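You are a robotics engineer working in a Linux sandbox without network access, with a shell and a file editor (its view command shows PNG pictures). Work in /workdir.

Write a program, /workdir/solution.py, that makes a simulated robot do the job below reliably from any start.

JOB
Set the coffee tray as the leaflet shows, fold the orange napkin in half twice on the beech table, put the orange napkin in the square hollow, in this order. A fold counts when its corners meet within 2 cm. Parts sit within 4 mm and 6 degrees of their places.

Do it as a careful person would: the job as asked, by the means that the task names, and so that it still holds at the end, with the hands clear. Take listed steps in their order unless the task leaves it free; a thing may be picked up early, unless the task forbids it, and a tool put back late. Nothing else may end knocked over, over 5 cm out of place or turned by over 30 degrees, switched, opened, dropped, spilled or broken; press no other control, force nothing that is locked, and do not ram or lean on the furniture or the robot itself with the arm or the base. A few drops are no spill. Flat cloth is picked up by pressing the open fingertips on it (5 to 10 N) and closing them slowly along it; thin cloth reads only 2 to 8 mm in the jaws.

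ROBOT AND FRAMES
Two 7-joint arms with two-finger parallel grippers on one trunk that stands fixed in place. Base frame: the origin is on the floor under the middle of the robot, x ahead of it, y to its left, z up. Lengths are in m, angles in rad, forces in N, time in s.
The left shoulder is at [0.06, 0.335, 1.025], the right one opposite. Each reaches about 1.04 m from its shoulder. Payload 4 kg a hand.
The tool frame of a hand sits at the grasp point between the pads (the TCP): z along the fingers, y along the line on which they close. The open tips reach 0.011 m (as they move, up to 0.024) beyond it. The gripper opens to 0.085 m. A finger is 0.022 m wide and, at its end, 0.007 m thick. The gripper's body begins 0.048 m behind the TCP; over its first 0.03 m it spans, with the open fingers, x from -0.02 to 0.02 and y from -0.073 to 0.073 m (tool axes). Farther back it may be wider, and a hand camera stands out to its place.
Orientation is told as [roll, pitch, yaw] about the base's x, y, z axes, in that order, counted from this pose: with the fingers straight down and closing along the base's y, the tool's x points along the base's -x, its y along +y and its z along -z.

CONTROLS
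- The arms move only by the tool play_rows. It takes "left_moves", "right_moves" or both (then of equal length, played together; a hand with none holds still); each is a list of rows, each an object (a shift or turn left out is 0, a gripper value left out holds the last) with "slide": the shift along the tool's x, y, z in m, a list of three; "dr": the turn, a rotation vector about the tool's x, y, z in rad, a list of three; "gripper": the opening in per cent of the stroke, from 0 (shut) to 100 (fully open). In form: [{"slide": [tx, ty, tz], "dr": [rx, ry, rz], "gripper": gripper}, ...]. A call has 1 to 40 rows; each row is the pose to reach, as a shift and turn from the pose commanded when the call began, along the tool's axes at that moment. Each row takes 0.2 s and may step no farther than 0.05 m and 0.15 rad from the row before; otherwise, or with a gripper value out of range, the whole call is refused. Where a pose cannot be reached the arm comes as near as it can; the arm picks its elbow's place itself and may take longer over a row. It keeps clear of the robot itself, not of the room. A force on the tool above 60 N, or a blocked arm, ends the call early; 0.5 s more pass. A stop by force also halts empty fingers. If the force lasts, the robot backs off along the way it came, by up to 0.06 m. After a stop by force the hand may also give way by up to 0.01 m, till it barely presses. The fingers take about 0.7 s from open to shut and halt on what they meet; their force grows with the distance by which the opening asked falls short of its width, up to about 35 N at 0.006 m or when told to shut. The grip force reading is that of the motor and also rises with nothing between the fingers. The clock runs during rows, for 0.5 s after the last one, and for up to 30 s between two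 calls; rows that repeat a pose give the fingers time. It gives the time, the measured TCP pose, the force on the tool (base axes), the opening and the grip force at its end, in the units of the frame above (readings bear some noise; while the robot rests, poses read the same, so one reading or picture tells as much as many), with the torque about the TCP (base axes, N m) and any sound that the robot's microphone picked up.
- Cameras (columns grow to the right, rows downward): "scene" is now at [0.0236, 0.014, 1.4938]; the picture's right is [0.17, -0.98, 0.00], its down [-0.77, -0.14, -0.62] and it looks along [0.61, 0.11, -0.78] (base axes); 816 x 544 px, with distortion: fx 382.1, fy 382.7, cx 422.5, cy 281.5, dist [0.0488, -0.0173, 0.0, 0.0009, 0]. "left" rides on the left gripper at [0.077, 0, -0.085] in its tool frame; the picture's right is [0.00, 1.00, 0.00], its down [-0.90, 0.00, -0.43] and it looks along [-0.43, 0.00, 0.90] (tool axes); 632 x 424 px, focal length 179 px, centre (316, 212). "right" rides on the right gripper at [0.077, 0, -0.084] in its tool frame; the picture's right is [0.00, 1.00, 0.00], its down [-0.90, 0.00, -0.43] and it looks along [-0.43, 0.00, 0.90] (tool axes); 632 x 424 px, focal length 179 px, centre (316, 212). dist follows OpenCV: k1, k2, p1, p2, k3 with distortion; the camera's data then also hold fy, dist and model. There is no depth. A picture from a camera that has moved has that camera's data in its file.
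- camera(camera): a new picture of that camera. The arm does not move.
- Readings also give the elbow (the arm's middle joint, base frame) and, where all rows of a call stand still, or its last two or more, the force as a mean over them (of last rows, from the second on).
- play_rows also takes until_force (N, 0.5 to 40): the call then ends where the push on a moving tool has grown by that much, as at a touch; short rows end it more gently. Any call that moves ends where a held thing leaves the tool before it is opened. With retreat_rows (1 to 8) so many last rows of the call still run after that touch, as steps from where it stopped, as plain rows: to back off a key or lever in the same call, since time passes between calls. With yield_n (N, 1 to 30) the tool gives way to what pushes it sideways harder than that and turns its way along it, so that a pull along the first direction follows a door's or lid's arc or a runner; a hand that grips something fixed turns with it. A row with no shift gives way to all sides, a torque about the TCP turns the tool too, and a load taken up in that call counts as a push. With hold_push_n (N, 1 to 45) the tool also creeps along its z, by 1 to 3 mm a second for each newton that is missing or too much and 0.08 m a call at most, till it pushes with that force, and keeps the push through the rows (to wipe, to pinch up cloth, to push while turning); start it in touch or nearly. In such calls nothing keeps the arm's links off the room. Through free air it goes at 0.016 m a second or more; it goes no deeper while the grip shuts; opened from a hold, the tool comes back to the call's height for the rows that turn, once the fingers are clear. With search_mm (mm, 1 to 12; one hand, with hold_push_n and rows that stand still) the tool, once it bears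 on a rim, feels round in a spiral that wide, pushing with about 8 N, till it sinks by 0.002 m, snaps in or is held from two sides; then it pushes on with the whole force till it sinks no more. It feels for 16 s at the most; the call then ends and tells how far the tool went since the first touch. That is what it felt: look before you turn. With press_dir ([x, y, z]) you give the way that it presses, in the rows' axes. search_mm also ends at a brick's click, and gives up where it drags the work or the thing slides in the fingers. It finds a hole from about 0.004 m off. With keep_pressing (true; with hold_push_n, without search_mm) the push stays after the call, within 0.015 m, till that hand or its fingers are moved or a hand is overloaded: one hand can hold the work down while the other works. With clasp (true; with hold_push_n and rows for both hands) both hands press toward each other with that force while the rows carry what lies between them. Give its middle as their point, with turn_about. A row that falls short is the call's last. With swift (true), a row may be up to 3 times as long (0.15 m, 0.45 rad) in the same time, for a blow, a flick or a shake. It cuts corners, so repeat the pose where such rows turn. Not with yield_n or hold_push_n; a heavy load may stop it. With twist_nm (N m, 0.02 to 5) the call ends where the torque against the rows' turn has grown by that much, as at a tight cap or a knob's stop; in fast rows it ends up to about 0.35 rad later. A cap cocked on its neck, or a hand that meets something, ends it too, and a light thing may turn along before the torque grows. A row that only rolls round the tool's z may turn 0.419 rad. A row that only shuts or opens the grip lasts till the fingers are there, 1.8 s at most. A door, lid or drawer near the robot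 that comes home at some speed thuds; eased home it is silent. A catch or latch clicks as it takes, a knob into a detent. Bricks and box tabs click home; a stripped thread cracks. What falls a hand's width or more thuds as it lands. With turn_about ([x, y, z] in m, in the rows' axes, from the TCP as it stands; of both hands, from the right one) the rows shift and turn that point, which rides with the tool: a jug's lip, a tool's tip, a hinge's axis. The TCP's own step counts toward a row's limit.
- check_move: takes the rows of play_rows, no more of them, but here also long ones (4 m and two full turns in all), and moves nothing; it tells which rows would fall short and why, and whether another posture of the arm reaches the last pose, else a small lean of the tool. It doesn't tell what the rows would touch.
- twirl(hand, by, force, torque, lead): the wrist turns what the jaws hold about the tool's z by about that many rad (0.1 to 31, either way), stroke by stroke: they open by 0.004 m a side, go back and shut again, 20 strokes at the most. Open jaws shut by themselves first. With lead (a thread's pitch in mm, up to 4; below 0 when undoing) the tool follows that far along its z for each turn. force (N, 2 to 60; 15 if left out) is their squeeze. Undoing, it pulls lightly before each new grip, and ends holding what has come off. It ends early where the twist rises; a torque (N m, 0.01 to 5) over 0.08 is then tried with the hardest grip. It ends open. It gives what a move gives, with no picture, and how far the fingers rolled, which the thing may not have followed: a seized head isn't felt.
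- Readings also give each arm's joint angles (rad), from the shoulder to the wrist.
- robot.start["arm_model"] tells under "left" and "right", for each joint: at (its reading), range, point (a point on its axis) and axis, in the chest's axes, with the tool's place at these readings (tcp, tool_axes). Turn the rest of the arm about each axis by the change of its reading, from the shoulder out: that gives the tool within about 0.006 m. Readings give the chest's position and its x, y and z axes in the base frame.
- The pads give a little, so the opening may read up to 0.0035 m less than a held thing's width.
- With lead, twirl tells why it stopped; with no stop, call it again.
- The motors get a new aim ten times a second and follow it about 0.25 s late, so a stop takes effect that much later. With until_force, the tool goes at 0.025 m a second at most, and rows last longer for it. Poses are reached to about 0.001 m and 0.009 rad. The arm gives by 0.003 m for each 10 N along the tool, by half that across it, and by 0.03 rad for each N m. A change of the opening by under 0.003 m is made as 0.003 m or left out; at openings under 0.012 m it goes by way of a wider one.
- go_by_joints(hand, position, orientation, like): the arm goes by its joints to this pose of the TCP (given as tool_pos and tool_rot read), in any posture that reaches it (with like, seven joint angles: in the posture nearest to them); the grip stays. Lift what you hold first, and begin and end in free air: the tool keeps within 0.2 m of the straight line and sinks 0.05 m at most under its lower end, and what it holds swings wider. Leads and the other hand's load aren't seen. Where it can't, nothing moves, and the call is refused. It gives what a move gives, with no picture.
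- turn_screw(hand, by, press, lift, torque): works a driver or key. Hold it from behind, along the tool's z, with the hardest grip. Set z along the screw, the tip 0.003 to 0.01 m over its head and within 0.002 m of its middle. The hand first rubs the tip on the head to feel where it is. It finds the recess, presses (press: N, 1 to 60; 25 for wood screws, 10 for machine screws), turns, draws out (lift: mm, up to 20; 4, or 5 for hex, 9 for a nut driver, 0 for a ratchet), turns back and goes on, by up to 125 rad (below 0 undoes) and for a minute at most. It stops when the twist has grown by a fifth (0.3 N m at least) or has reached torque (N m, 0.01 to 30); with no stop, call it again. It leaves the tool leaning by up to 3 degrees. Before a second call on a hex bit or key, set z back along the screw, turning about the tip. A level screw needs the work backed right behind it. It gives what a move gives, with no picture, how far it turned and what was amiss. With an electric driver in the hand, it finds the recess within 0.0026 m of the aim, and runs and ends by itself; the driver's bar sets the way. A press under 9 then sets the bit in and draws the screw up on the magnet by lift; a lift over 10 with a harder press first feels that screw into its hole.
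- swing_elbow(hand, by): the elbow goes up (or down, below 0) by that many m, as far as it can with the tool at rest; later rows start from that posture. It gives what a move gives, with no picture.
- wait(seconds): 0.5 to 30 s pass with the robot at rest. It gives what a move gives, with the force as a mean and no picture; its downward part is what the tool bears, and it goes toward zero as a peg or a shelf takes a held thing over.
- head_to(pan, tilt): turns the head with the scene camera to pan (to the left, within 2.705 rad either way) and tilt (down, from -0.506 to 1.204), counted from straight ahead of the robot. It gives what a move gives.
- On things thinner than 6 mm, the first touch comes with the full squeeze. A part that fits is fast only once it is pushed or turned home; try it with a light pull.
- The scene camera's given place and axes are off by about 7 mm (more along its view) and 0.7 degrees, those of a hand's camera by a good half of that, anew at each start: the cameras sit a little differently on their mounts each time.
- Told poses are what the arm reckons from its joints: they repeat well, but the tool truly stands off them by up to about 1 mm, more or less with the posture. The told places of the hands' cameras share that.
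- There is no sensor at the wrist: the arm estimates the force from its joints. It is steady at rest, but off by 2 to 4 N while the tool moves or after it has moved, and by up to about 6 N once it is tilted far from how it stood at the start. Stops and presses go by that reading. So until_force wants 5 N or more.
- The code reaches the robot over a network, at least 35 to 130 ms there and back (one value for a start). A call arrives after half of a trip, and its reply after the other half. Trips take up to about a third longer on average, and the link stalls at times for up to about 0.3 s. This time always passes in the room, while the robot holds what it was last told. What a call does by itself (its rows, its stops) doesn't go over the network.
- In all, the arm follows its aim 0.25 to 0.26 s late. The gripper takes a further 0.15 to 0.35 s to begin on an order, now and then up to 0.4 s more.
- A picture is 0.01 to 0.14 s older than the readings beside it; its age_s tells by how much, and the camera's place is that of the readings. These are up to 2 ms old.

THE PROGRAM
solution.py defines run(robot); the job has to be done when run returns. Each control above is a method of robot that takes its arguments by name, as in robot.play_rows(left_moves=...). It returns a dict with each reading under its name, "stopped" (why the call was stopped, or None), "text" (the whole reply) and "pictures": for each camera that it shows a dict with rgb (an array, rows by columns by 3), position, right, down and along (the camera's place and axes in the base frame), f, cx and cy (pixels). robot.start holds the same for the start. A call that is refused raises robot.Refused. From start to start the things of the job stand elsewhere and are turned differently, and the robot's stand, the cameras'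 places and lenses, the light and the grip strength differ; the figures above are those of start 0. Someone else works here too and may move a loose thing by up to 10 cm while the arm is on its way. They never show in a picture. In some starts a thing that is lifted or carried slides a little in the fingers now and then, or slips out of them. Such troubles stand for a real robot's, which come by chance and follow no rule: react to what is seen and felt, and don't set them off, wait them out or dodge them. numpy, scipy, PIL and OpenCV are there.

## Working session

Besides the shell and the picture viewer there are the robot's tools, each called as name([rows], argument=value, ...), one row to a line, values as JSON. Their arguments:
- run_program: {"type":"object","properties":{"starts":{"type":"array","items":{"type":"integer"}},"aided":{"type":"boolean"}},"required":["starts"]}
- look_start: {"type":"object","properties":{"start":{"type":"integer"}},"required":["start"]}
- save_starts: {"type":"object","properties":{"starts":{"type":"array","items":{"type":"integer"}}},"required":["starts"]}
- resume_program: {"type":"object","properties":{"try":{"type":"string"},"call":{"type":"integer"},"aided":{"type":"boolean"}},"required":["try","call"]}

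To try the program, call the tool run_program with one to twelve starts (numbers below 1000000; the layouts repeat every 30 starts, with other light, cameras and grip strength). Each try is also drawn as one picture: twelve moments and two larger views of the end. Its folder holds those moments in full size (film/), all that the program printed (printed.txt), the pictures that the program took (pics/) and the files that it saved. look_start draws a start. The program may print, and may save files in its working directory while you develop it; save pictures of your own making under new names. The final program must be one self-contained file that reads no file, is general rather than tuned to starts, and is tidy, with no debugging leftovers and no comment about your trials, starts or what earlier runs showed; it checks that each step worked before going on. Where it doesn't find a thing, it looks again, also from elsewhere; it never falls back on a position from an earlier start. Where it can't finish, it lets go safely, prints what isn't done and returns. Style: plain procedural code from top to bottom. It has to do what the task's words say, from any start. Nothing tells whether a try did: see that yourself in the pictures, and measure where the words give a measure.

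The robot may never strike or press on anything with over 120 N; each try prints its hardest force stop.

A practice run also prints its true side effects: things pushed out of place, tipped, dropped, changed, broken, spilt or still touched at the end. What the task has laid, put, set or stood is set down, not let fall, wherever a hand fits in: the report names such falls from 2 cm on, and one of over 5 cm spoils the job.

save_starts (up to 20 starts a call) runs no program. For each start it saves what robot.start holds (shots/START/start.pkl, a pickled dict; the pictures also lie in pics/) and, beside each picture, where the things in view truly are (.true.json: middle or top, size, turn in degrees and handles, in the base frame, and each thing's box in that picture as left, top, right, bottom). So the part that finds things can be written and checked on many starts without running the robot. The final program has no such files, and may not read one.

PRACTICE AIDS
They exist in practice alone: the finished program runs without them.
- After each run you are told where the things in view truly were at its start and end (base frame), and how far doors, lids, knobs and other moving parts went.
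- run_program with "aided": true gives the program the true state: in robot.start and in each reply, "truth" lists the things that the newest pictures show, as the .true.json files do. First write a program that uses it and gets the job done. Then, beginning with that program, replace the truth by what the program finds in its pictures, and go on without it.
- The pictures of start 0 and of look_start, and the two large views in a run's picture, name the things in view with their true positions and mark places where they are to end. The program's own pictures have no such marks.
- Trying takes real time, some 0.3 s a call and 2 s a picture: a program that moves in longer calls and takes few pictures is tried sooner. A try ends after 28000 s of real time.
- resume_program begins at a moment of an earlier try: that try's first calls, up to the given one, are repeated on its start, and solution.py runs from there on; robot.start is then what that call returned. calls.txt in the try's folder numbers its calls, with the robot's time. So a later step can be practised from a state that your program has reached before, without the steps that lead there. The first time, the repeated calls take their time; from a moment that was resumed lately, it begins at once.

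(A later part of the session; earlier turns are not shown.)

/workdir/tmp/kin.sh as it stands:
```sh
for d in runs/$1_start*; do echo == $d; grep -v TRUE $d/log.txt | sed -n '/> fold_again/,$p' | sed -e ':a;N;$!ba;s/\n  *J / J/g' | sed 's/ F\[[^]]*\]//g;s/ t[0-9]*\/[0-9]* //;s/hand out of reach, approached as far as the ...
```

```bash
cd /workdir && sh tmp/kin.sh 030 '#1[3-9]\|#2[0-9]\|#4[4-9]' | sed 's/ w[0-9.]*//g;s/R(//g' | cut -c1-220
```

```text
== runs/030_start0
  #13 R7 [-30.0, -49.3, 118.9] h1.57 t0.90)  J[1.6, 0.8, 0.6, 1.9, 1.2, 0.4, -0.8]
   #14 R7 [-47.6, 139.2, -1.3] h1.57 t1.10)  J[1.6, 1.4, 0.4, 1.1, 0.9, 0.9, -0.7]
   #15 R7 [-13.6, 138.5, 25.5] h1.57 t1.35)  J[1.7, 1.5, 0.6, 1.1, 1.0, 0.9, -0.8]
  #16 L4 [106.7, 141.0, 29.8] h-1.57 t0.30)  J[-0.3, 0.9, -0.4, 1.6, 0.0, 0.7, 1.6]
   #17 R10 [-23.1, 138.7, 7.4] h1.57 t1.35)  J[1.7, 1.5, 0.6, 1.1, 1.0, 1.0, -0.8]
  #18 L31 [130.3, -76.0, 70.9] h1.20 t0.30) R31 [-1.2, -95.8, 64.9] h-1.25 t0.62)  J[0.4, 1.0, 0.3, 1.0, -0.5, 1.3, -1.3] [1.5, 0.9, 0.7, 1.9, 0.0, 0.2, -2.2]
  #19 L5 [132.9, -96.9, 50.6] h1.47 t0.30) R5 [-5.4, -117.5, 39.6] h-1.50 t0.98)  J[0.5, 1.1, 0.3, 0.9, -0.6, 1.4, -1.6] [1.7, 1.2, 0.8, 2.1, -0.8, -0.3, -2.0]
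  #20 L3 [134.5, -108.4, 43.3] h1.59 t0.30) R3 [-6.5, -129.5, 27.2] h-1.57 t1.16)  J[0.5, 1.2, 0.4, 0.8, -0.6, 1.4, -1.7] [1.8, 1.3, 0.8, 2.1, -1.0, -0.5, -2.1]
   #21 R2 [-6.5, -129.5, 29.4] h-1.57 t1.16)  J[1.8, 1.3, 0.8, 2.1, -1.0, -0.5, -2.1]
   #22 R4 [-63.2, -129.4, 49.0] h-1.57 t1.16)  J[1.7, 1.1, 0.4, 2.2, -1.3, -0.8, -1.8]
  #23 L2 [134.5, -108.0, 43.5] h1.59 t0.31)  J[0.5, 1.2, 0.4, 0.8, -0.6, 1.4, -1.7]
  #24 L2 [169.7, -108.3, 45.7] h1.59 t0.30)  J[0.4, 1.3, 0.4, 0.6, -0.6, 1.5, -1.8]
  #25 L3 [170.0, -107.6, 106.6] h1.59 t0.31)  J[0.4, 1.2, 0.4, 0.5, -0.6, 1.7, -1.8]
 #26 L18 [20.9, -42.4, 147.4] h-0.51 t0.10)  J[0.5, 0.5, 0.1, 1.7, -0.0, 0.8, 0.0]
   #27 R27 [-48.6, -131.1, -0.6] h1.66 t1.10)  J[1.7, 1.3, 0.6, 2.2, -0.9, -0.7, 0.9]
   #28 R7 [-15.0, -131.4, 25.2] h1.67 t1.35)  J[1.8, 1.5, 0.6, 2.1, -1.1, -0.8, 0.9]
  #29 L5 [70.5, -66.8, 58.7] h0.02 t0.01)  J[0.6, 0.8, 0.2, 1.4, -0.2, 0.9, -0.4]
   #44 L10 [-25.0, -10.3, 70.0] h0.87 t0.95) MISS26 left : row 2 (row 2: joint 4 at its end; short by 0.004 m and 0.0 rad) J[-0.7, 1.8, -1.5, 2.5, -0.6, -1.1, 0.2]
  #45 L4 [21.3, -10.4, 135.4] h1.03 t0.93) R4 [23.8, -131.1, 77.4] h1.65 t0.91)  J[-0.8, 1.6, -1.7, 2.3, -1.0, -1.0, 0.1] [1.4, 0.9, 0.6, 2.2, -0.6, -0.5, 1.1]
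  #46 L7 [87.5, -8.3, 242.4] h1.08 t0.93) R7 [92.1, -131.2, 180.9] h1.64 t0.76)  J[-0.8, 1.4, -1.9, 2.0, -1.6, -0.9, 0.5] [1.3, 0.7, 0.8, 1.9, -0.5, 0.1, 1.3]
  #47 L23 [103.5, -231.2, 42.2] h1.09 t0.93) R23 [95.4, -354.5, 40.0] h1.64 t0.75)  J[-0.2, 1.7, -1.5, 1.8, -0.8, -0.8, -0.1] [0.3, 0.8, 0.0, 2.3, -0.1, -0.7, 1.4]
   #48 L2 [102.5, -231.2, 43.8] h1.09 t0.93) R2 [95.5, -354.7, 42.9] h1.64 t0.75)  J[-0.2, 1.7, -1.5, 1.8, -0.8, -0.8, -0.1] [0.3, 0.8, 0.0, 2.3, -0.1, -0.7, 1.5]
   #49 L4 [69.4, -201.5, 71.4] h1.09 t0.93) R4 [49.9, -359.3, 75.7] h1.64 t0.75)  J[-0.3, 1.7, -1.6, 2.0, -0.8, -0.9, -0.1] [0.3, 0.7, 0.0, 2.4, -0.1, -0.7, 1.4]
== runs/030_start10
  #13 R7 [-29.8, -49.2, 119.9] h1.57 t0.90)  J[1.6, 0.9, 0.5, 1.6, 0.9, 0.6, -0.5]
   #14 R7 [-45.5, 138.8, 6.5] h1.57 t1.08) MISS7 right : row 7 (row 7: the armould meet the robot's body; short by 0.008 m and 0.017 rad) J[1.5, 1.6, 0.4, 0.4, 0.7, 1.2, -0.3]
   #15 R7 [-13.9, 138.8, 26.9] h1.57 t1.35)  J[1.5, 1.7, 0.6, 0.2, 0.8, 1.3, -0.3]
  #16 L4 [106.7, 141.4, 30.1] h-1.58 t0.30)  J[-0.5, 0.9, -0.4, 1.5, 0.1, 0.8, 1.8]
   #17 R10 [-24.3, 138.9, 8.5] h1.57 t1.35)  J[1.4, 1.8, 0.1, 0.0, 1.3, 1.4, -0.3]
  #18 L31 [132.5, -76.4, 70.5] h1.19 t0.30) R31 [-2.4, -94.6, 65.8] h-1.25 t0.62)  J[0.3, 1.0, 0.3, 1.1, -0.5, 1.3, -1.1] [1.3, 0.9, 0.3, 1.6, 0.7, 0.5, -2.8]
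  #19 L5 [133.4, -92.4, 56.1] h1.42 t0.30) MISS6 R5 [-4.8, -110.0, 49.1] h-1.42 t0.84) MISS12 right : row 4 (row 4: the armould meet the robot's body; short by 0.006 m and 0.07 rad) J[0.4, 1.0, 0.3, 1.1, -0.5, 1.3, -1.3]
  #20 L4 [134.1, -96.7, 53.1] h1.46 t0.30) MISS14 R4 [-4.8, -109.9, 49.0] h-1.42 t0.84) MISS29 right : row 1 (row 1: the armould meet the robot's body; short by 0.007 m and 0.087 rad) J[0.4, 1.0, 0.4, 1.0, -0.6, 1.3, -1.
   #21 R2 [-4.9, -109.6, 52.7] h-1.42 t0.84)  J[1.7, 1.1, 0.8, 1.7, 0.4, 0.2, -3.1]
   #22 R4 [-4.8, -109.6, 52.6] h-1.42 t0.84) MISS57 right : row 1 (row 1: the armould meet the robot's body; short by 0.016 m and 0.0 rad) J[1.7, 1.1, 0.8, 1.7, 0.4, 0.2, -3.1]
  #23 L2 [134.1, -96.6, 52.7] h1.46 t0.30)  J[0.4, 1.0, 0.4, 1.1, -0.6, 1.3, -1.4]
  #24 L2 [168.7, -96.0, 55.6] h1.46 t0.30)  J[0.3, 1.1, 0.4, 0.8, -0.6, 1.4, -1.4]
  #25 L3 [168.7, -96.0, 115.8] h1.46 t0.30)  J[0.3, 1.1, 0.4, 0.8, -0.5, 1.5, -1.5]
 #26 L16 [16.5, -51.4, 147.7] h-0.34 t0.10)  J[0.4, 0.5, 0.1, 1.8, -0.1, 0.8, 0.1]
   #27 R25 [-48.5, -131.2, -0.5] h1.66 t1.11)  J[1.6, 1.2, 0.4, 1.9, 1.8, 0.7, -1.7]
   #28 R7 [-14.7, -131.0, 25.1] h1.67 t1.35)  J[1.7, 1.3, 0.5, 1.8, 1.7, 0.9, -1.7]
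  #29 L4 [70.0, -67.1, 59.8] h0.02 t0.00)  J[0.4, 0.8, 0.2, 1.6, -0.2, 0.8, -0.2]
   #44 L10 [-24.7, 1.9, 5.4] h0.83 t1.40)  J[-1.6, 2.1, -0.9, 2.3, 0.4, -0.2, 0.2]
  #45 L5 [24.4, 2.3, 77.9] h0.94 t1.09) R5 [25.1, -130.9, 77.3] h1.65 t0.91)  J[-1.2, 1.5, -1.2, 2.3, -0.2, -0.3, -0.2] [1.5, 0.9, 0.6, 1.9, 1.8, 0.3, -1.3]
  #46 L7 [92.3, 1.8, 187.8] h1.09 t0.92) R7 [92.4, -130.6, 181.0] h1.64 t0.75)  J[-0.9, 0.8, -1.0, 2.0, -0.6, 0.3, -0.5] [1.0, 0.7, 0.1, 1.6, 1.0, 0.5, -0.2]
  #47 L23 [101.2, -226.4, 42.3] h1.08 t0.93) R23 [96.1, -359.4, 38.5] h1.64 t0.76)  J[-0.4, 1.4, -1.1, 2.0, -0.5, -0.4, -0.6] [1.2, 1.1, 1.0, 2.2, 0.6, -0.7, 0.1]
   #48 L2 [101.7, -226.4, 45.1] h1.08 t0.93) R2 [96.5, -359.3, 41.3] h1.64 t0.76)  J[-0.4, 1.4, -1.1, 2.0, -0.5, -0.4, -0.6] [1.2, 1.1, 1.0, 2.2, 0.6, -0.7, 0.1]
   #49 L4 [67.9, -195.1, 72.5] h1.08 t0.93) R4 [50.6, -363.9, 74.1] h1.64 t0.76)  J[-0.5, 1.3, -1.2, 2.1, -0.5, -0.5, -0.6] [1.3, 1.0, 1.1, 2.4, 0.6, -0.7, 0.2]
== runs/030_start19
  #13 R7 [-29.3, -49.0, 120.3] h1.57 t0.90)  J[1.1, 0.7, -0.2, 2.1, 1.7, 0.9, -1.1]
   #14 R7 [-48.2, 139.3, -0.3] h1.57 t1.10)  J[1.4, 1.3, -0.1, 1.4, 1.5, 1.1, -1.0]
   #15 R7 [-13.4, 138.5, 24.4] h1.57 t1.34)  J[1.4, 1.4, 0.0, 1.3, 1.6, 1.3, -1.1]
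  #16 L4 [106.1, 140.9, 30.3] h-1.57 t0.30)  J[-0.2, 0.9, -0.5, 1.6, 0.1, 0.7, 1.4]
   #17 R10 [-24.0, 138.7, 6.7] h1.57 t1.34)  J[1.4, 1.4, 0.0, 1.3, 1.6, 1.3, -1.1]
  #18 L31 [131.6, -76.4, 70.7] h1.19 t0.30) R31 [-1.2, -95.3, 66.2] h-1.25 t0.62)  J[0.5, 1.1, 0.2, 0.9, -0.5, 1.4, -1.4] [1.4, 0.8, 0.7, 2.1, 0.9, 0.1, -3.1]
  #19 L5 [132.5, -98.0, 52.3] h1.47 t0.30) R5 [-6.5, -118.5, 39.9] h-1.50 t0.98)  J[0.5, 1.2, 0.3, 0.7, -0.5, 1.4, -1.7] [1.7, 1.2, 0.8, 2.3, -0.5, -0.4, -2.3]
  #20 L3 [134.7, -107.6, 42.5] h1.60 t0.30) R3 [-6.9, -128.7, 26.9] h-1.57 t1.15)  J[0.5, 1.2, 0.3, 0.7, -0.5, 1.4, -1.9] [1.8, 1.4, 0.8, 2.3, -0.7, -0.5, -2.5]
   #21 R2 [-7.2, -128.5, 29.2] h-1.57 t1.15)  J[1.8, 1.4, 0.8, 2.3, -0.7, -0.5, -2.5]
   #22 R4 [-64.0, -128.7, 47.4] h-1.57 t1.15)  J[1.7, 1.2, 0.4, 2.3, -1.2, -0.8, -2.0]
  #23 L2 [134.7, -107.3, 42.5] h1.60 t0.30)  J[0.5, 1.2, 0.3, 0.7, -0.5, 1.4, -1.9]
  #24 L2 [169.0, -107.2, 45.7] h1.59 t0.29)  J[0.5, 1.3, 0.3, 0.4, -0.5, 1.5, -1.9]
  #25 L3 [168.9, -106.3, 105.7] h1.59 t0.29)  J[0.5, 1.3, 0.3, 0.3, -0.5, 1.7, -2.0]
 #26 L18 [23.2, -38.0, 146.7] h-0.59 t0.11)  J[0.6, 0.6, -0.0, 1.6, 0.0, 0.9, 0.0]
   #27 R27 [-48.4, -130.9, 0.2] h1.66 t1.10)  J[1.6, 1.3, 0.5, 2.4, -0.8, -0.9, 0.8]
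   #28 R7 [-14.6, -131.3, 25.4] h1.66 t1.35)  J[1.6, 1.5, 0.5, 2.3, -1.0, -1.0, 0.8]
  #29 L6 [70.6, -67.1, 59.4] h0.02 t0.00)  J[0.6, 0.9, 0.1, 1.3, -0.1, 1.0, -0.5]
   #44 L10 [-25.6, 1.1, 5.9] h0.83 t1.41)  J[-0.7, 2.0, -0.7, 2.4, 0.8, -1.2, -0.3]
  #45 L6 [24.7, -0.3, 81.0] h1.01 t0.96) R6 [25.1, -130.8, 77.0] h1.65 t0.90)  J[-0.6, 1.3, -1.1, 2.4, -0.3, -0.7, -0.7] [1.3, 0.9, 0.6, 2.3, -0.4, -0.6, 1.0]
  #46 L7 [91.5, 1.5, 187.6] h1.09 t0.92) R7 [92.3, -131.4, 179.4] h1.64 t0.76)  J[-0.6, 0.9, -1.1, 2.0, -0.6, -0.0, -0.8] [1.2, 0.6, 0.7, 2.0, -0.2, -0.0, 1.1]
  #47 L23 [101.8, -227.0, 42.4] h1.09 t0.92) R23 [95.6, -359.8, 40.8] h1.64 t0.76)  J[0.0, 1.3, -1.0, 1.7, -0.5, -0.5, -0.8] [0.2, 0.8, 0.1, 2.3, 0.2, -0.8, 1.3]
   #48 L2 [101.9, -227.2, 44.4] h1.09 t0.92) R2 [96.2, -359.6, 43.6] h1.64 t0.76)  J[0.0, 1.3, -1.0, 1.7, -0.5, -0.5, -0.8] [0.2, 0.8, 0.1, 2.3, 0.2, -0.7, 1.3]
   #49 L4 [68.9, -195.9, 72.2] h1.09 t0.93) R4 [50.7, -363.9, 76.8] h1.64 t0.76)  J[-0.1, 1.3, -1.1, 1.9, -0.5, -0.6, -0.9] [0.2, 0.7, 0.2, 2.5, 0.2, -0.8, 1.3]
```

```bash
cd /workdir; cat src/d_napkin.py
```

```text
# ---------------------------------------------------------------- handling cloth

NAPKIN_SIDE = 0.29
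PINCH_OPENING = 0.04
EDGE_OPENING = 0.055
AHEAD, LEFTWARD = LEVEL[:2]
INWARD = {"left": -np.pi / 2, "right": np.pi / 2}


def heading_of(vector):
    return np.arctan2(vector[1], vector[0])


def lane_sides():
    """The y of the left and the right side of the free lane between the trays."""
    return (placed(world["blue tray"], rectangle(BLUE_TRAY_SIZE)[0])[:, 1].min(),
            placed(world["tray"], rectangle(TRAY_SIZE)[0])[:, 1].max())


def in_lane(x, y, z):
    """A point with its y counted from the middle of the lane."""
    return np.array([x, y + np.mean(lane_sides()) + 0.01, z])


def fingertips(hand):
    position, axes = pose(hand)
    return position + tip_length(0.0) * axes[:, 2]


def holding():
    return [hand for hand in HANDS if 0.001 < width(hand) < 0.018]


def tip_pose(hand, tip, axes):
    """The pose that has the shut fingertips at this point, leaning as much more as the reach needs."""
    hinge = direction(bearing(hand, tip) - np.pi / 2)
    for angle in sorted(np.arange(-20, 45) * 0.03, key=abs):
        leaned = turn(angle * hinge) @ axes
        position = tip - tip_length(0.0) * leaned[:, 2] + 0.011 * abs(leaned[2, 0]) * UP
        if reaches(hand, position, leaned):
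            break
    cloud = around(position, obstacles())
    while clearance(position, leaned, PINCH_OPENING, cloud[cloud[:, 2] > 0.02], 0.02) < 0.015:
        position = position + 0.005 * UP
    return position, leaned


def lead(ways, axes, speed):
    """Lead the fingertips through their lists of points. Tells whether they all still hold cloth."""
    move({hand: [tip_pose(hand, tip, axes[hand]) for tip in ways[hand]] for hand in ways}, speed)
    return all(hand in holding() for hand in ways)


def tilt_for(span):
    """How far the hands lean apart so that their cameras have room when their tips are this far apart."""
    return np.interp(span, [0.08, 0.22], [0.7, 0.3])


def pinch_pose(hand, spot, heading, tilt, others):
    """A pose with both fingertips level on the spot, as near to this heading and tilt as reach and room allow."""
    cloud, choices = around(spot, obstacles()), []
    cloud = cloud[cloud[:, 2] > spot[2] + 0.001]
    body = np.vstack([grid(*np.linspace(*box, 4).T).reshape(-1, 3) for box in gripper_boxes(PINCH_OPENING)])
    bodies = np.vstack([np.zeros((0, 3))] + [placed(other, body) for other in others])
    for twist, lean in itertools.product(np.arange(-1.8, 1.9, 0.1), np.arange(0.0, 0.75, 0.1)):
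        axes = tool_axes(heading + twist, lean)
        position = spot - tip_length(0.0) * axes[:, 2] + (0.003 + 0.011 * abs(axes[2, 0])) * UP
        if (reaches(hand, position, axes) and reaches(hand, position + 0.07 * UP, axes)
                and clearance(position, axes, PINCH_OPENING, bodies, 0.03) > 0.025):
            room = clearance(position, axes, PINCH_OPENING, cloud, 0.008)
            if room > 0.002:
                choices.append(((position, axes), 300 * room - abs(twist) - 8 * (lean - tilt) ** 2))
    return best_of(choices)[0]


def plan_pinch(spots, headings, tilt=0.3):
    """Poses for pinching at these spots at once, or None."""
    poses = {}
    for hand in sorted(spots, key=lambda hand: -np.linalg.norm(spots[hand] - shoulder(hand))):
        spot = at_height(spots[hand], ground_height(spots[hand]))
        poses[hand] = pinch_pose(hand, spot, headings[hand], tilt, list(poses.values()))
        if poses[hand] is None:
            return None
    return poses


def pinch(poses, openings=(0.04, 0.044, 0.048)):
    """Press the open fingertips on the cloth, shut them slowly and lift a little. Tells whether all hold cloth."""
    if not poses:
        return False
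    hands = list(poses)
    if len(hands) == 1:
        make_room(hands[0], in_lane(0.2, -0.1 * SIDE[hands[0]], 0.0))
    move({hand: [(pose(hand)[0], axes), (position + 0.07 * UP, axes)] for hand, (position, axes) in poses.items()},
         opening=openings[0])
    for opening in openings:
        if opening != openings[0]:
            grip(hands, [opening])
        move({hand: [poses[hand]] for hand in hands}, 0.12)
        grip(hands, opening * np.array([1, 1, 1, 0.8, 0.6, 0.4, 0.2, 0]), hold_push_n=7)
        move({hand: [(pose(hand)[0] + z * UP, pose(hand)[1]) for z in (0.002, 0.003, 0.003, 0.004, 0.018)]
              for hand in hands}, 0.05, opening=0.0)
        hands = [hand for hand in hands if not 0.001 < width(hand) < 0.007]
        if not hands:
            return True
    release(poses)
    return False


def release(hands, sweep=0.0):
    """Let go, brush the pinched ridge over by so much, and rise."""
    gap = V["gap"] if sweep else PINCH_OPENING
    grip(hands, [gap / 2, gap])
    if sweep:
        ends = {hand: tip_pose(hand, fingertips(hand) + [sweep + gap / 2, 0.0, -0.003], pose(hand)[1]) for hand in hands}
        move({hand: [(position + (gap / 2 + 0.007) * abs(axes[2, 1]) * UP, axes)]
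              for hand, (position, axes) in ends.items()}, 0.1)
    shift(hands, 0.06 * UP, speed=0.1, opening=PINCH_OPENING)


def stance():
    """For the hands that hold cloth: their axes when they stand side by side, and how far apart they are."""
    hands = holding()
    if len(hands) < 2:
        return {hand: tool_axes(0.7 * INWARD[hand], 0.3) for hand in hands}, 0.06
    across = fingertips("left") - fingertips("right")
    span, axes = np.linalg.norm(across), {}
    for hand in hands:
        skew = wrap(heading_of(pose(hand)[1][:, 0]) + np.pi / 2 - heading_of(across) - INWARD[hand])
        axes[hand] = tool_axes(INWARD[hand] + V["skew"] * np.clip(skew, -1.0, 1.0), tilt_for(span), INWARD[hand])
    return axes, span


def abreast(axes, span, *stations):
    """Lead the hands side by side through these places (x, z) of the lane."""
    return lead({hand: [in_lane(x, span / 2 * SIDE[hand], z) for x, z in stations] for hand in axes}, axes, 0.17)


def stretch(span):
    """Move the hands apart till the cloth between them is taut. Gives the span at which it is just slack."""
    more = max(0.275 - span, 0.002) / 2
    move({hand: [(pose(hand)[0] + more * SIDE[hand] * LEFTWARD, pose(hand)[1])] for hand in HANDS},
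         0.02, until_force=6)
    grip(HANDS, [0.0])
    return max(span, np.linalg.norm(fingertips("left") - fingertips("right")) - 0.012)


def draw_out(taut=False):
    """Let the napkin hang from the hands, draw it over the table's edge till it all lies on top, and lay it down."""
    axes, span = stance()
    if len(axes) == 1:
        free = OTHER[holding()[0]]
        move({free: route(free, *rest_pose(free))}, opening=PINCH_OPENING)
    if not axes:
        return release(HANDS)
    shift(axes, 0.08 * UP)
    held = abreast(axes, span, (0.1, 0.2), (0.05, 0.32))
    if held and len(axes) == 2 and not taut:
        span = stretch(span)
        axes = {hand: turn((tilt_for(span) - np.arccos(-axes[hand][2, 2])) * -SIDE[hand] * AHEAD) @ axes[hand] for hand in HANDS}
    top, x = np.hypot(NAPKIN_SIDE, NAPKIN_SIDE - span) + 0.02, 0.2
    held = len(holding()) == len(axes) and abreast(axes, span, (0.04, top), (-0.07, top), (-0.07, 0.12))
    while held and x < 0.45:
        held = abreast(axes, span, (min(x, 0.31), 0.12 + max(x - 0.31, 0.0)))
        front = napkin_outline([look(holding()[0])])[:, 0].min() if held else 0.0
        if front > 0.025:
            break
        x += 0.06 if front < 0.005 else 0.04 - front
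    if not held:
        return draw_out()
    abreast(axes, span, (min(x + 0.05, 0.32), V["low"]))
    release(axes, V["sweep"] * (len(axes) == 2))


# ---------------------------------------------------------------- seeing cloth

def napkin_outline(views, z=0.003):
    """The outline of the largest orange patch, as it would lie at this height."""
    points = table_grid(0.0015, z)
    mask = (np.maximum(*(tint_map(views, name, points) for name in ("napkin", "sheen"))) > 0.5).astype(np.uint8)
    mask = cv2.morphologyEx(mask, cv2.MORPH_OPEN, np.ones((3, 3)))
    mask = cv2.morphologyEx(mask, cv2.MORPH_CLOSE, cv2.getStructuringElement(cv2.MORPH_ELLIPSE, (11, 11)))
    contours = cv2.findContours(mask, cv2.RETR_EXTERNAL, cv2.CHAIN_APPROX_NONE)[0]
    columns, rows = max(contours, key=cv2.contourArea, default=np.zeros((1, 1, 2), int))[:, 0].T
    return points[rows, columns] * [1, 1, 0]


def see_napkin(z=0.003):
    """Raise both hands to where their cameras see the whole lane, and give the napkin's outline."""
    poses = {hand: tip_pose(hand, in_lane(0.15, 0.19 * SIDE[hand], 0.19), tool_axes(INWARD[hand], 0.35))
             for hand in HANDS}
    for _ in range(3):
        if not move({hand: route(hand, *poses[hand]) for hand in HANDS}, opening=PINCH_OPENING):
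            break
    return napkin_outline([look(hand) for hand in HANDS], z)


def area_share(outline):
    return cv2.contourArea(outline[:, :2].astype(np.float32)) / NAPKIN_SIDE ** 2


def just_inside(outline, point):
    """A spot on the cloth beside this point of its outline, clear of the table's edge."""
    contour = outline[:, :2].astype(np.float32)
    ways = [way for way in ring(36) if cv2.pointPolygonTest(contour, (point + 0.025 * way)[:2], False) > 0]
    return np.maximum(point + 0.024 * unit(sum(ways, np.zeros(3))), [0.04, -1.0, 0.0])


def corners_of(outline):
    """The corners of an oblong outline (near right, far right, far left, near left), and how blunt each is."""
    angle = np.radians((cv2.minAreaRect(outline[:, :2].astype(np.float32))[2] + 45) % 90 - 45)
    corners = []
    for quarter in (-2, -1, 0, 1):
        sides = np.array([direction(angle + (quarter + step) * np.pi / 2) for step in (0, 1)])
        tip = outline[(outline @ sides.sum(0)).argmax()]
        corners.append((outline[np.linalg.norm(outline - tip, axis=1) < 0.03] @ sides.T).max(0) @ sides)
    return np.array(corners), cKDTree(outline).query(corners)[0]


def near_corners(outline):
    """The two corners toward the robot, if the napkin lies open with a whole edge between them."""
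    (right, _, _, left), blunt = corners_of(outline)
    world["score"] = np.linalg.norm(left - right), blunt, area_share(outline)
    if abs(np.linalg.norm(left - right) - NAPKIN_SIDE) < 0.02 and blunt[[0, 3]].max() < 0.02 and area_share(outline) > 0.55:
        return {"left": left, "right": right}


def lies_open(outline):
    """Whether the napkin is spread with two sharp near corners, and with no more than a flap turned in at the back."""
    corners, blunt = corners_of(outline)
    near, right, far, left = np.linalg.norm(corners - np.roll(corners, 1, 0), axis=1)
    return abs(near - NAPKIN_SIDE) < 0.01 and far > 0.275 and min(left, right) > 0.22 and blunt[[0, 3]].max() < 0.0125


def likely_edges(outline):
    """Pairs of points that may lie on one edge of the napkin, the likeliest first: tips with a straight run between."""
    points = outline[::4]
    arms = [unit(np.roll(points, step, 0) - points) for step in (-4, 4)]
    angle = np.arctan2(np.cross(*arms)[:, 2], (arms[0] * arms[1]).sum(1)) % (2 * np.pi)
    bunched = np.clip(points[:, 0] - points[:, 0].max() + 0.07, 0.0, None)
    worth = 0.1 * np.clip(np.pi - angle, -0.5, 1.5) - 0.5 * points[:, 0] - 1.5 * bunched
    choices = []
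    for first, count in itertools.product(range(len(points)), range(12, len(points) // 2)):
        run = np.arange(first, first + count) % len(points)
        ends = points[run[[0, -1]]]
        chord = np.linalg.norm(ends[1] - ends[0])
        if 0.1 < chord < NAPKIN_SIDE + 0.02:
            bend = np.abs(np.cross(points[run] - ends[0], unit(ends[1] - ends[0]))).max()
            choices.append((ends, 0.6 * chord + worth[run[[0, -1]]].sum() - 2.5 * bend))
    edges = []
    while choices and len(edges) < 3:
        edges.append(best_of(choices)[0])
        choices = [choice for choice in choices if np.abs(choice[0] - edges[-1]).max() > 0.03]
    return edges


# ---------------------------------------------------------------- opening and folding the napkin

def lift_by_tip(outline):
    """Hang the napkin from the tip that points at the robot, and lay it down again."""
    spot = just_inside(outline, outline[outline[:, 0].argmin()])
    hand = nearer_hand(spot)
    if pinch(plan_pinch({hand: spot}, {hand: 0.5 * INWARD[hand]})):
        draw_out()


def lift_by_edge(outline):
    """Hang the napkin from what looks like an edge, and lay it down more open than it was.

    An oblong that is too narrow has a strip turned in along a side; hung by a side, it lets that strip fall.
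    """
    corners, edges = corners_of(outline)[0], likely_edges(outline)
    box = np.prod(cv2.minAreaRect(outline[:, :2].astype(np.float32))[1]) / NAPKIN_SIDE ** 2
    if area_share(outline) > max(0.84 * box, 0.38):
        edges = [corners[2:], corners[:2]] + edges
    for edge in edges:
        spots = sorted((just_inside(outline, end) for end in edge), key=lambda spot: -spot[1] - 0.2 * spot[0] * np.sign(edge[:, 1].mean()))
        across = spots[0] - spots[1]
        skew = np.clip(heading_of(across) - np.pi / 2, -0.6, 0.6)
        poses = plan_pinch(dict(zip(HANDS, spots)), {hand: INWARD[hand] + skew for hand in HANDS}, tilt_for(max(across[1], abs(across[0]) - 0.08)))
        if poses:
            return pinch(poses) and draw_out()
    lift_by_tip(outline)


def pinch_sides(corners, depth, toe, openings):
    """Pinch both sides of the open napkin so far from its near edge."""
    across = unit(corners["left"] - corners["right"])
    spots = {hand: corners[hand] + depth * np.cross(across, UP) - 0.02 * SIDE[hand] * across for hand in HANDS}
    return pinch(plan_pinch(spots, {hand: heading_of(-SIDE[hand] * across) + toe * SIDE[hand] for hand in HANDS}), openings)


def turn_over(corners):
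    if pinch_sides(corners, 0.02, 0.8, (0.036, 0.04, 0.044)):
        draw_out(taut=True)
        return True


def stroke(ways, gap, opening, headings=INWARD):
    """Lead the fingertips along these points, so close over the ground that they push creases flat."""
    paths = {}
    for hand, way in ways.items():
        poses = [tip_pose(hand, point + gap * UP, tool_axes(headings[hand], 0.0)) for point in [way[0] + 0.04 * UP, *way]]
        paths[hand] = [(position + (opening / 2 + 0.007) * abs(axes[2, 1]) * UP
                        + (tip_length(0.0) - tip_length(opening)) * axes[:, 2], axes) for position, axes in poses]
    move({hand: paths[hand][:1] for hand in ways}, opening=opening)
    move({hand: paths[hand][1:] for hand in ways}, 0.08)


def smooth_corners(corners):
    """Stroke the creases out of the two near corners of the spread napkin."""
    across = unit(corners["left"] - corners["right"])
    steps = np.array([(0.036, 0.045), (-0.012, -0.004)])
    stroke({hand: corners[hand] + steps @ [np.cross(across, UP), -SIDE[hand] * across] for hand in HANDS}, V["iron"], 0.022,
           dict.fromkeys(HANDS, heading_of(across) - np.pi / 2))


def spread_napkin():
    """Work the napkin till it lies spread in the lane, and give its near corners."""
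    last = None
    for _ in range(24):
        outline = see_napkin()
        corners = near_corners(outline)
        world["score"] = late() and 1 / 0
        if corners and lies_open(outline) and last == "smoothed":
            return corners
        if corners and lies_open(outline) and (last == "turned" or area_share(outline) > 0.96):
            last = "smoothed"
            smooth_corners(corners)
        elif corners:
            last = "turned" if turn_over(corners) else None
        elif area_share(outline) < 0.25 and last != "tip":
            last = "tip"
            lift_by_tip(outline)
        else:
            last = None
            lift_by_edge(outline)


def edge_axes(lean, pitch=1.35, heading=np.pi / 2):
    """Tool axes that close across the table's edge; the fingers point to the left by lean and ahead by pitch."""
    return turn(-pitch * LEFTWARD) @ tool_axes(heading, lean, np.pi / 2)


def edge_pose(axes, x, y, z, opening=EDGE_OPENING):
    """The pose that has the front of the lower finger's pad here."""
    across = axes[:, 1] * np.sign(axes[2, 1])
    return [x - 0.011 * abs(axes[0, 0]), y, z] + opening / 2 * across - tip_length(opening) * axes[:, 2], axes


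def reach_under(hand, y, lean):
    """Bring the lower finger up along the table's edge, so that it bears whatever sticks out there."""
    move({hand: [edge_pose(edge_axes(lean, pitch), -0.042, y, z) for pitch, z in ((0.9, 0.04), (1.1, -0.034))]},
         opening=EDGE_OPENING)
    way = (-0.0005, -0.032), (-0.0005, -0.024), (-0.005, -0.012), (-0.0005, -0.006)
    move({hand: [edge_pose(edge_axes(lean), x, y, z) for x, z in way]}, 0.06)


def clamp(hand):
    """Bring the upper finger down on all the layers that the lower one bears. Tells whether it holds them."""
    axes = pose(hand)[1]
    start = edge_pose(axes, 0.0, 0.0, 0.0)[0]
    play({hand: [{"slide": ((edge_pose(axes, 0.0, 0.0, 0.008, opening)[0] - start) @ axes).tolist(),
                  "gripper": 100 * opening / STROKE} for opening in np.linspace(EDGE_OPENING, 0.0, 11)[1:]]})
    return hand in holding()


def let_slide(*hands):
    """Open a little and draw the fingers back from under the edge that they held."""
    shift(hands, 0.003 * UP, speed=0.01, opening=0.014)
    move({hand: [(pose(hand)[0] - 0.015 * AHEAD - length * pose(hand)[1][:, 2], pose(hand)[1]) for length in (0.02, 0.045)]
          for hand in hands}, 0.1, opening=0.014)


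def sides_at(outline, x):
    """The y of the outline's left and right side this far from the table's edge."""
    gaps = np.abs(outline[:, 0] - x)
    across = outline[gaps < gaps.min() + 0.012, 1]
    return across.max(), across.min()


def front_at(outline, y):
    """The x of the outline's near side at this y."""
    gaps = np.abs(outline[:, 1] - y)
    return outline[gaps < gaps.min() + 0.008, 0].min()


def measures(outline):
    """The depth and the width of an oblong outline, and how much of that oblong it fills."""
    corners = corners_of(outline)[0]
    near, right, far, left = np.linalg.norm(corners - np.roll(corners, 1, 0), axis=1)
    return np.array([left, right, near, far, area_share(outline) / max(area_share(corners), 0.01)])


def fold_once(corners):
    """Lift the napkin by its middle line, so that its halves hang together, and lay them down; keep hold of it."""
    if not pinch_sides(corners, NAPKIN_SIDE / 2 - 0.002, 0.0, [PINCH_OPENING]):
        return False
    axes, span = stance()
    ways = {hand: [in_lane(x, span / 2 * SIDE[hand], z) for x, z in
                   ((0.17, 0.18), (-0.06, 0.18), (-0.06, 0.05), (end - 0.04, 0.04), (end, 0.008))]
            for hand, end in zip(HANDS, (0.112 + 0.7 * V["push"], 0.132))}
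    return lead(ways, axes, 0.17)


def fold_again():
    """Take both left corners at the table's edge, and lay that end on the right end, watching where that lies."""
    goals = {"left": fingertips("right") + [-0.003, 0.0, 0.007]}
    release(["right"], 0.02)
    outline = napkin_outline([look(hand) for hand in HANDS])
    world["score"] = result("fold1", measures(outline))
    left, right = sides_at(outline, 0.015)
    move({"right": [(in_lane(-0.03, -0.06, 0.12), edge_axes(0.0, 0.9))]})
    reach_under("right", left - V["inset"], 0.0)
    if V["push"]:
        move({"left": [(pose("left")[0] - [x, 0.0, 0.004], pose("left")[1]) for x in (0.002, V["push"])]}, 0.04)
    if not clamp("right"):
        return False
    starts = {hand: fingertips(hand) for hand in HANDS}
    offset = front_at(outline, right + 0.01) - front_at(outline, left - 0.01) + V["push"]
    goals["right"] = np.array([starts["right"][0] + offset - 0.003, right + V["inset"], 0.017])
    slip = 0.0
    for shares in (np.linspace(0, 0.875, 8)[1:], [0.96], [1.0]):
        if len(shares) == 1:
            seen = sides_at(napkin_outline([look("right")]), 0.015)[1]
            slip += np.clip(seen - right - slip, -0.015, 0.012)
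            world["score"] = log("ends", right, seen, slip, offset)
        paths = {hand: [] for hand in HANDS}
        for share in shares:
            rise = 1 - abs(2 * share - 1)
            axes = {"left": tool_axes(np.pi * (share - 0.5), 0.3, -np.pi / 2 - 0.9 * share),
                    "right": edge_axes(0.0, np.interp(share, [0, 0.25, 0.875, 1], [1.2, 0.85, 0.62, V["flat"]]), np.pi * (0.5 - share))}
            for hand in HANDS:
                tip = starts[hand] + share * (goals[hand] + slip * LEFTWARD - starts[hand]) + 0.113 * rise * UP
                paths[hand].append(tip_pose(hand, tip, axes[hand]))
        move(paths, 0.15)
    held = len(holding()) == 2
    let_slide("right")
    release(["left"], 0.025)
    return held


def see_folded(point, hand):
    """The outline of the folded napkin that lies about this point."""
    move({hand: [view_pose(hand, point, 0.24)]}, opening=STROKE)
    return napkin_outline([look(hand)], point[2] + 0.006) + point[2] * UP


def press_on(hand, way, by=np.zeros(3), angle=0.0):
    """Stroke along these points with the open fingertips, press on the last, and slide and turn the cloth by so much."""
    stroke({hand: way}, 0.008, STROKE, {hand: -angle / 2})
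    axes = pose(hand)[1]
    shares = np.r_[np.zeros(3), np.linspace(0, 1, int(np.linalg.norm(by) / 0.008 + abs(angle) / 0.05) + 2)]
    play({hand: [{"slide": (share * by @ axes).tolist(), "dr": (share * angle * axes[2]).tolist()} for share in shares]},
         hold_push_n=5)
    shift([hand], 0.05 * UP, speed=0.1)


def stroke_corners(outline):
    """Stroke the near side of the folded napkin flat, out to its corners."""
    corner = at_height(corners_of(outline)[0][0], outline[0, 2]) + (STROKE / 2 + 0.014) * LEFTWARD
    press_on("right", [corner + 0.045 * AHEAD, corner + 0.002 * AHEAD])


def slide_folded(hand, outline, depth, goal, heading):
    """Press on the folded napkin this far from its near side, and slide it till the middle of that side is at the goal."""
    right, _, _, left = corners_of(outline)[0]
    middle, ahead = at_height((left + right) / 2, goal[2]), np.cross(unit(left - right), UP)
    angle = heading - heading_of(ahead)
    press_on(hand, [middle + depth * ahead], goal - middle + depth * (direction(heading) - ahead), angle)


def put_napkin(outline):
    """Slide the near side over the table's edge, take all layers at both its ends, and lay the napkin in the hollow."""
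    right, _, _, left = corners_of(outline)[0][:, 1]
    leans = {"left": -0.75, "right": 0.1}
    reach_under("right", right + V["inner"], leans["right"])
    slide_folded("left", outline, 0.07, np.array([-V["bite"], (left + right) / 2, 0.0]), -0.03)
    if not clamp("right"):
        return False
    reach_under("left", left - 0.024, leans["left"])
    if not clamp("left"):
        return False
    half = (fingertips("left")[1] - fingertips("right")[1]) / 2
    lead({hand: fingertips(hand) + [[0.045, 0.0, 0.06]] for hand in HANDS}, {hand: edge_axes(leans[hand], 0.9) for hand in HANDS}, 0.12)
    world["score"] = look("right"), look("left")
    way = np.array([(0.0, 0.0, 0.16), (0.085, 0.0, 0.145), (0.085, 0.0, 0.13), (0.06, 0.0, 0.105), (-0.042, 0.0, 0.013)])
    axes = {hand: world["tray"][1] @ edge_axes(leans[hand], pitch) for hand, pitch in zip(HANDS, (0.6, 0.75))}
    lead({hand: fingertips(hand) + [[0.025, 0.0, 0.04], [0.065, 0.0, 0.1]] for hand in HANDS}, axes, 0.12)
    held = lead({hand: placed(world["tray"], SQUARE_MIDDLE + way + half * SIDE[hand] * LEFTWARD) for hand in HANDS}, axes, 0.12)
    let_slide(*HANDS)
    move({hand: [tip_pose(hand, fingertips(hand) + [0.04, 0.07 * SIDE[hand], 0.12], edge_axes(leans[hand] / 2, 0.2))]
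          for hand in HANDS})
    return held


def fold_napkin(corners):
    """Fold the spread napkin twice. Gives its outline if it came out square."""
    if not (fold_once(corners) and fold_again()):
        return None
    outline = see_folded(in_lane(0.07, -0.08, 0.0), "left")
    world["score"] = result("fold2", measures(outline))
    return outline


def settle_napkin():
    """Smooth the napkin in the hollow and slide it to the middle. Tells whether it lies folded within the rim."""
    middle, ahead = placed(world["tray"], SQUARE_MIDDLE), world["tray"][1][:, 0]
    make_room("right", middle)
    outline = see_folded(middle, "right")
    world["score"] = result("put", measures(outline))
    stroke_corners(outline)
    outline = see_folded(middle, "right")
    world["score"] = result("stroked", measures(outline))
    slide_folded("right", outline, 0.045, middle - measures(outline)[:2].mean() / 2 * ahead, heading_of(ahead))
    outline = see_folded(middle, "right")
    world["score"] = result("end", measures(outline))
    return outline
```

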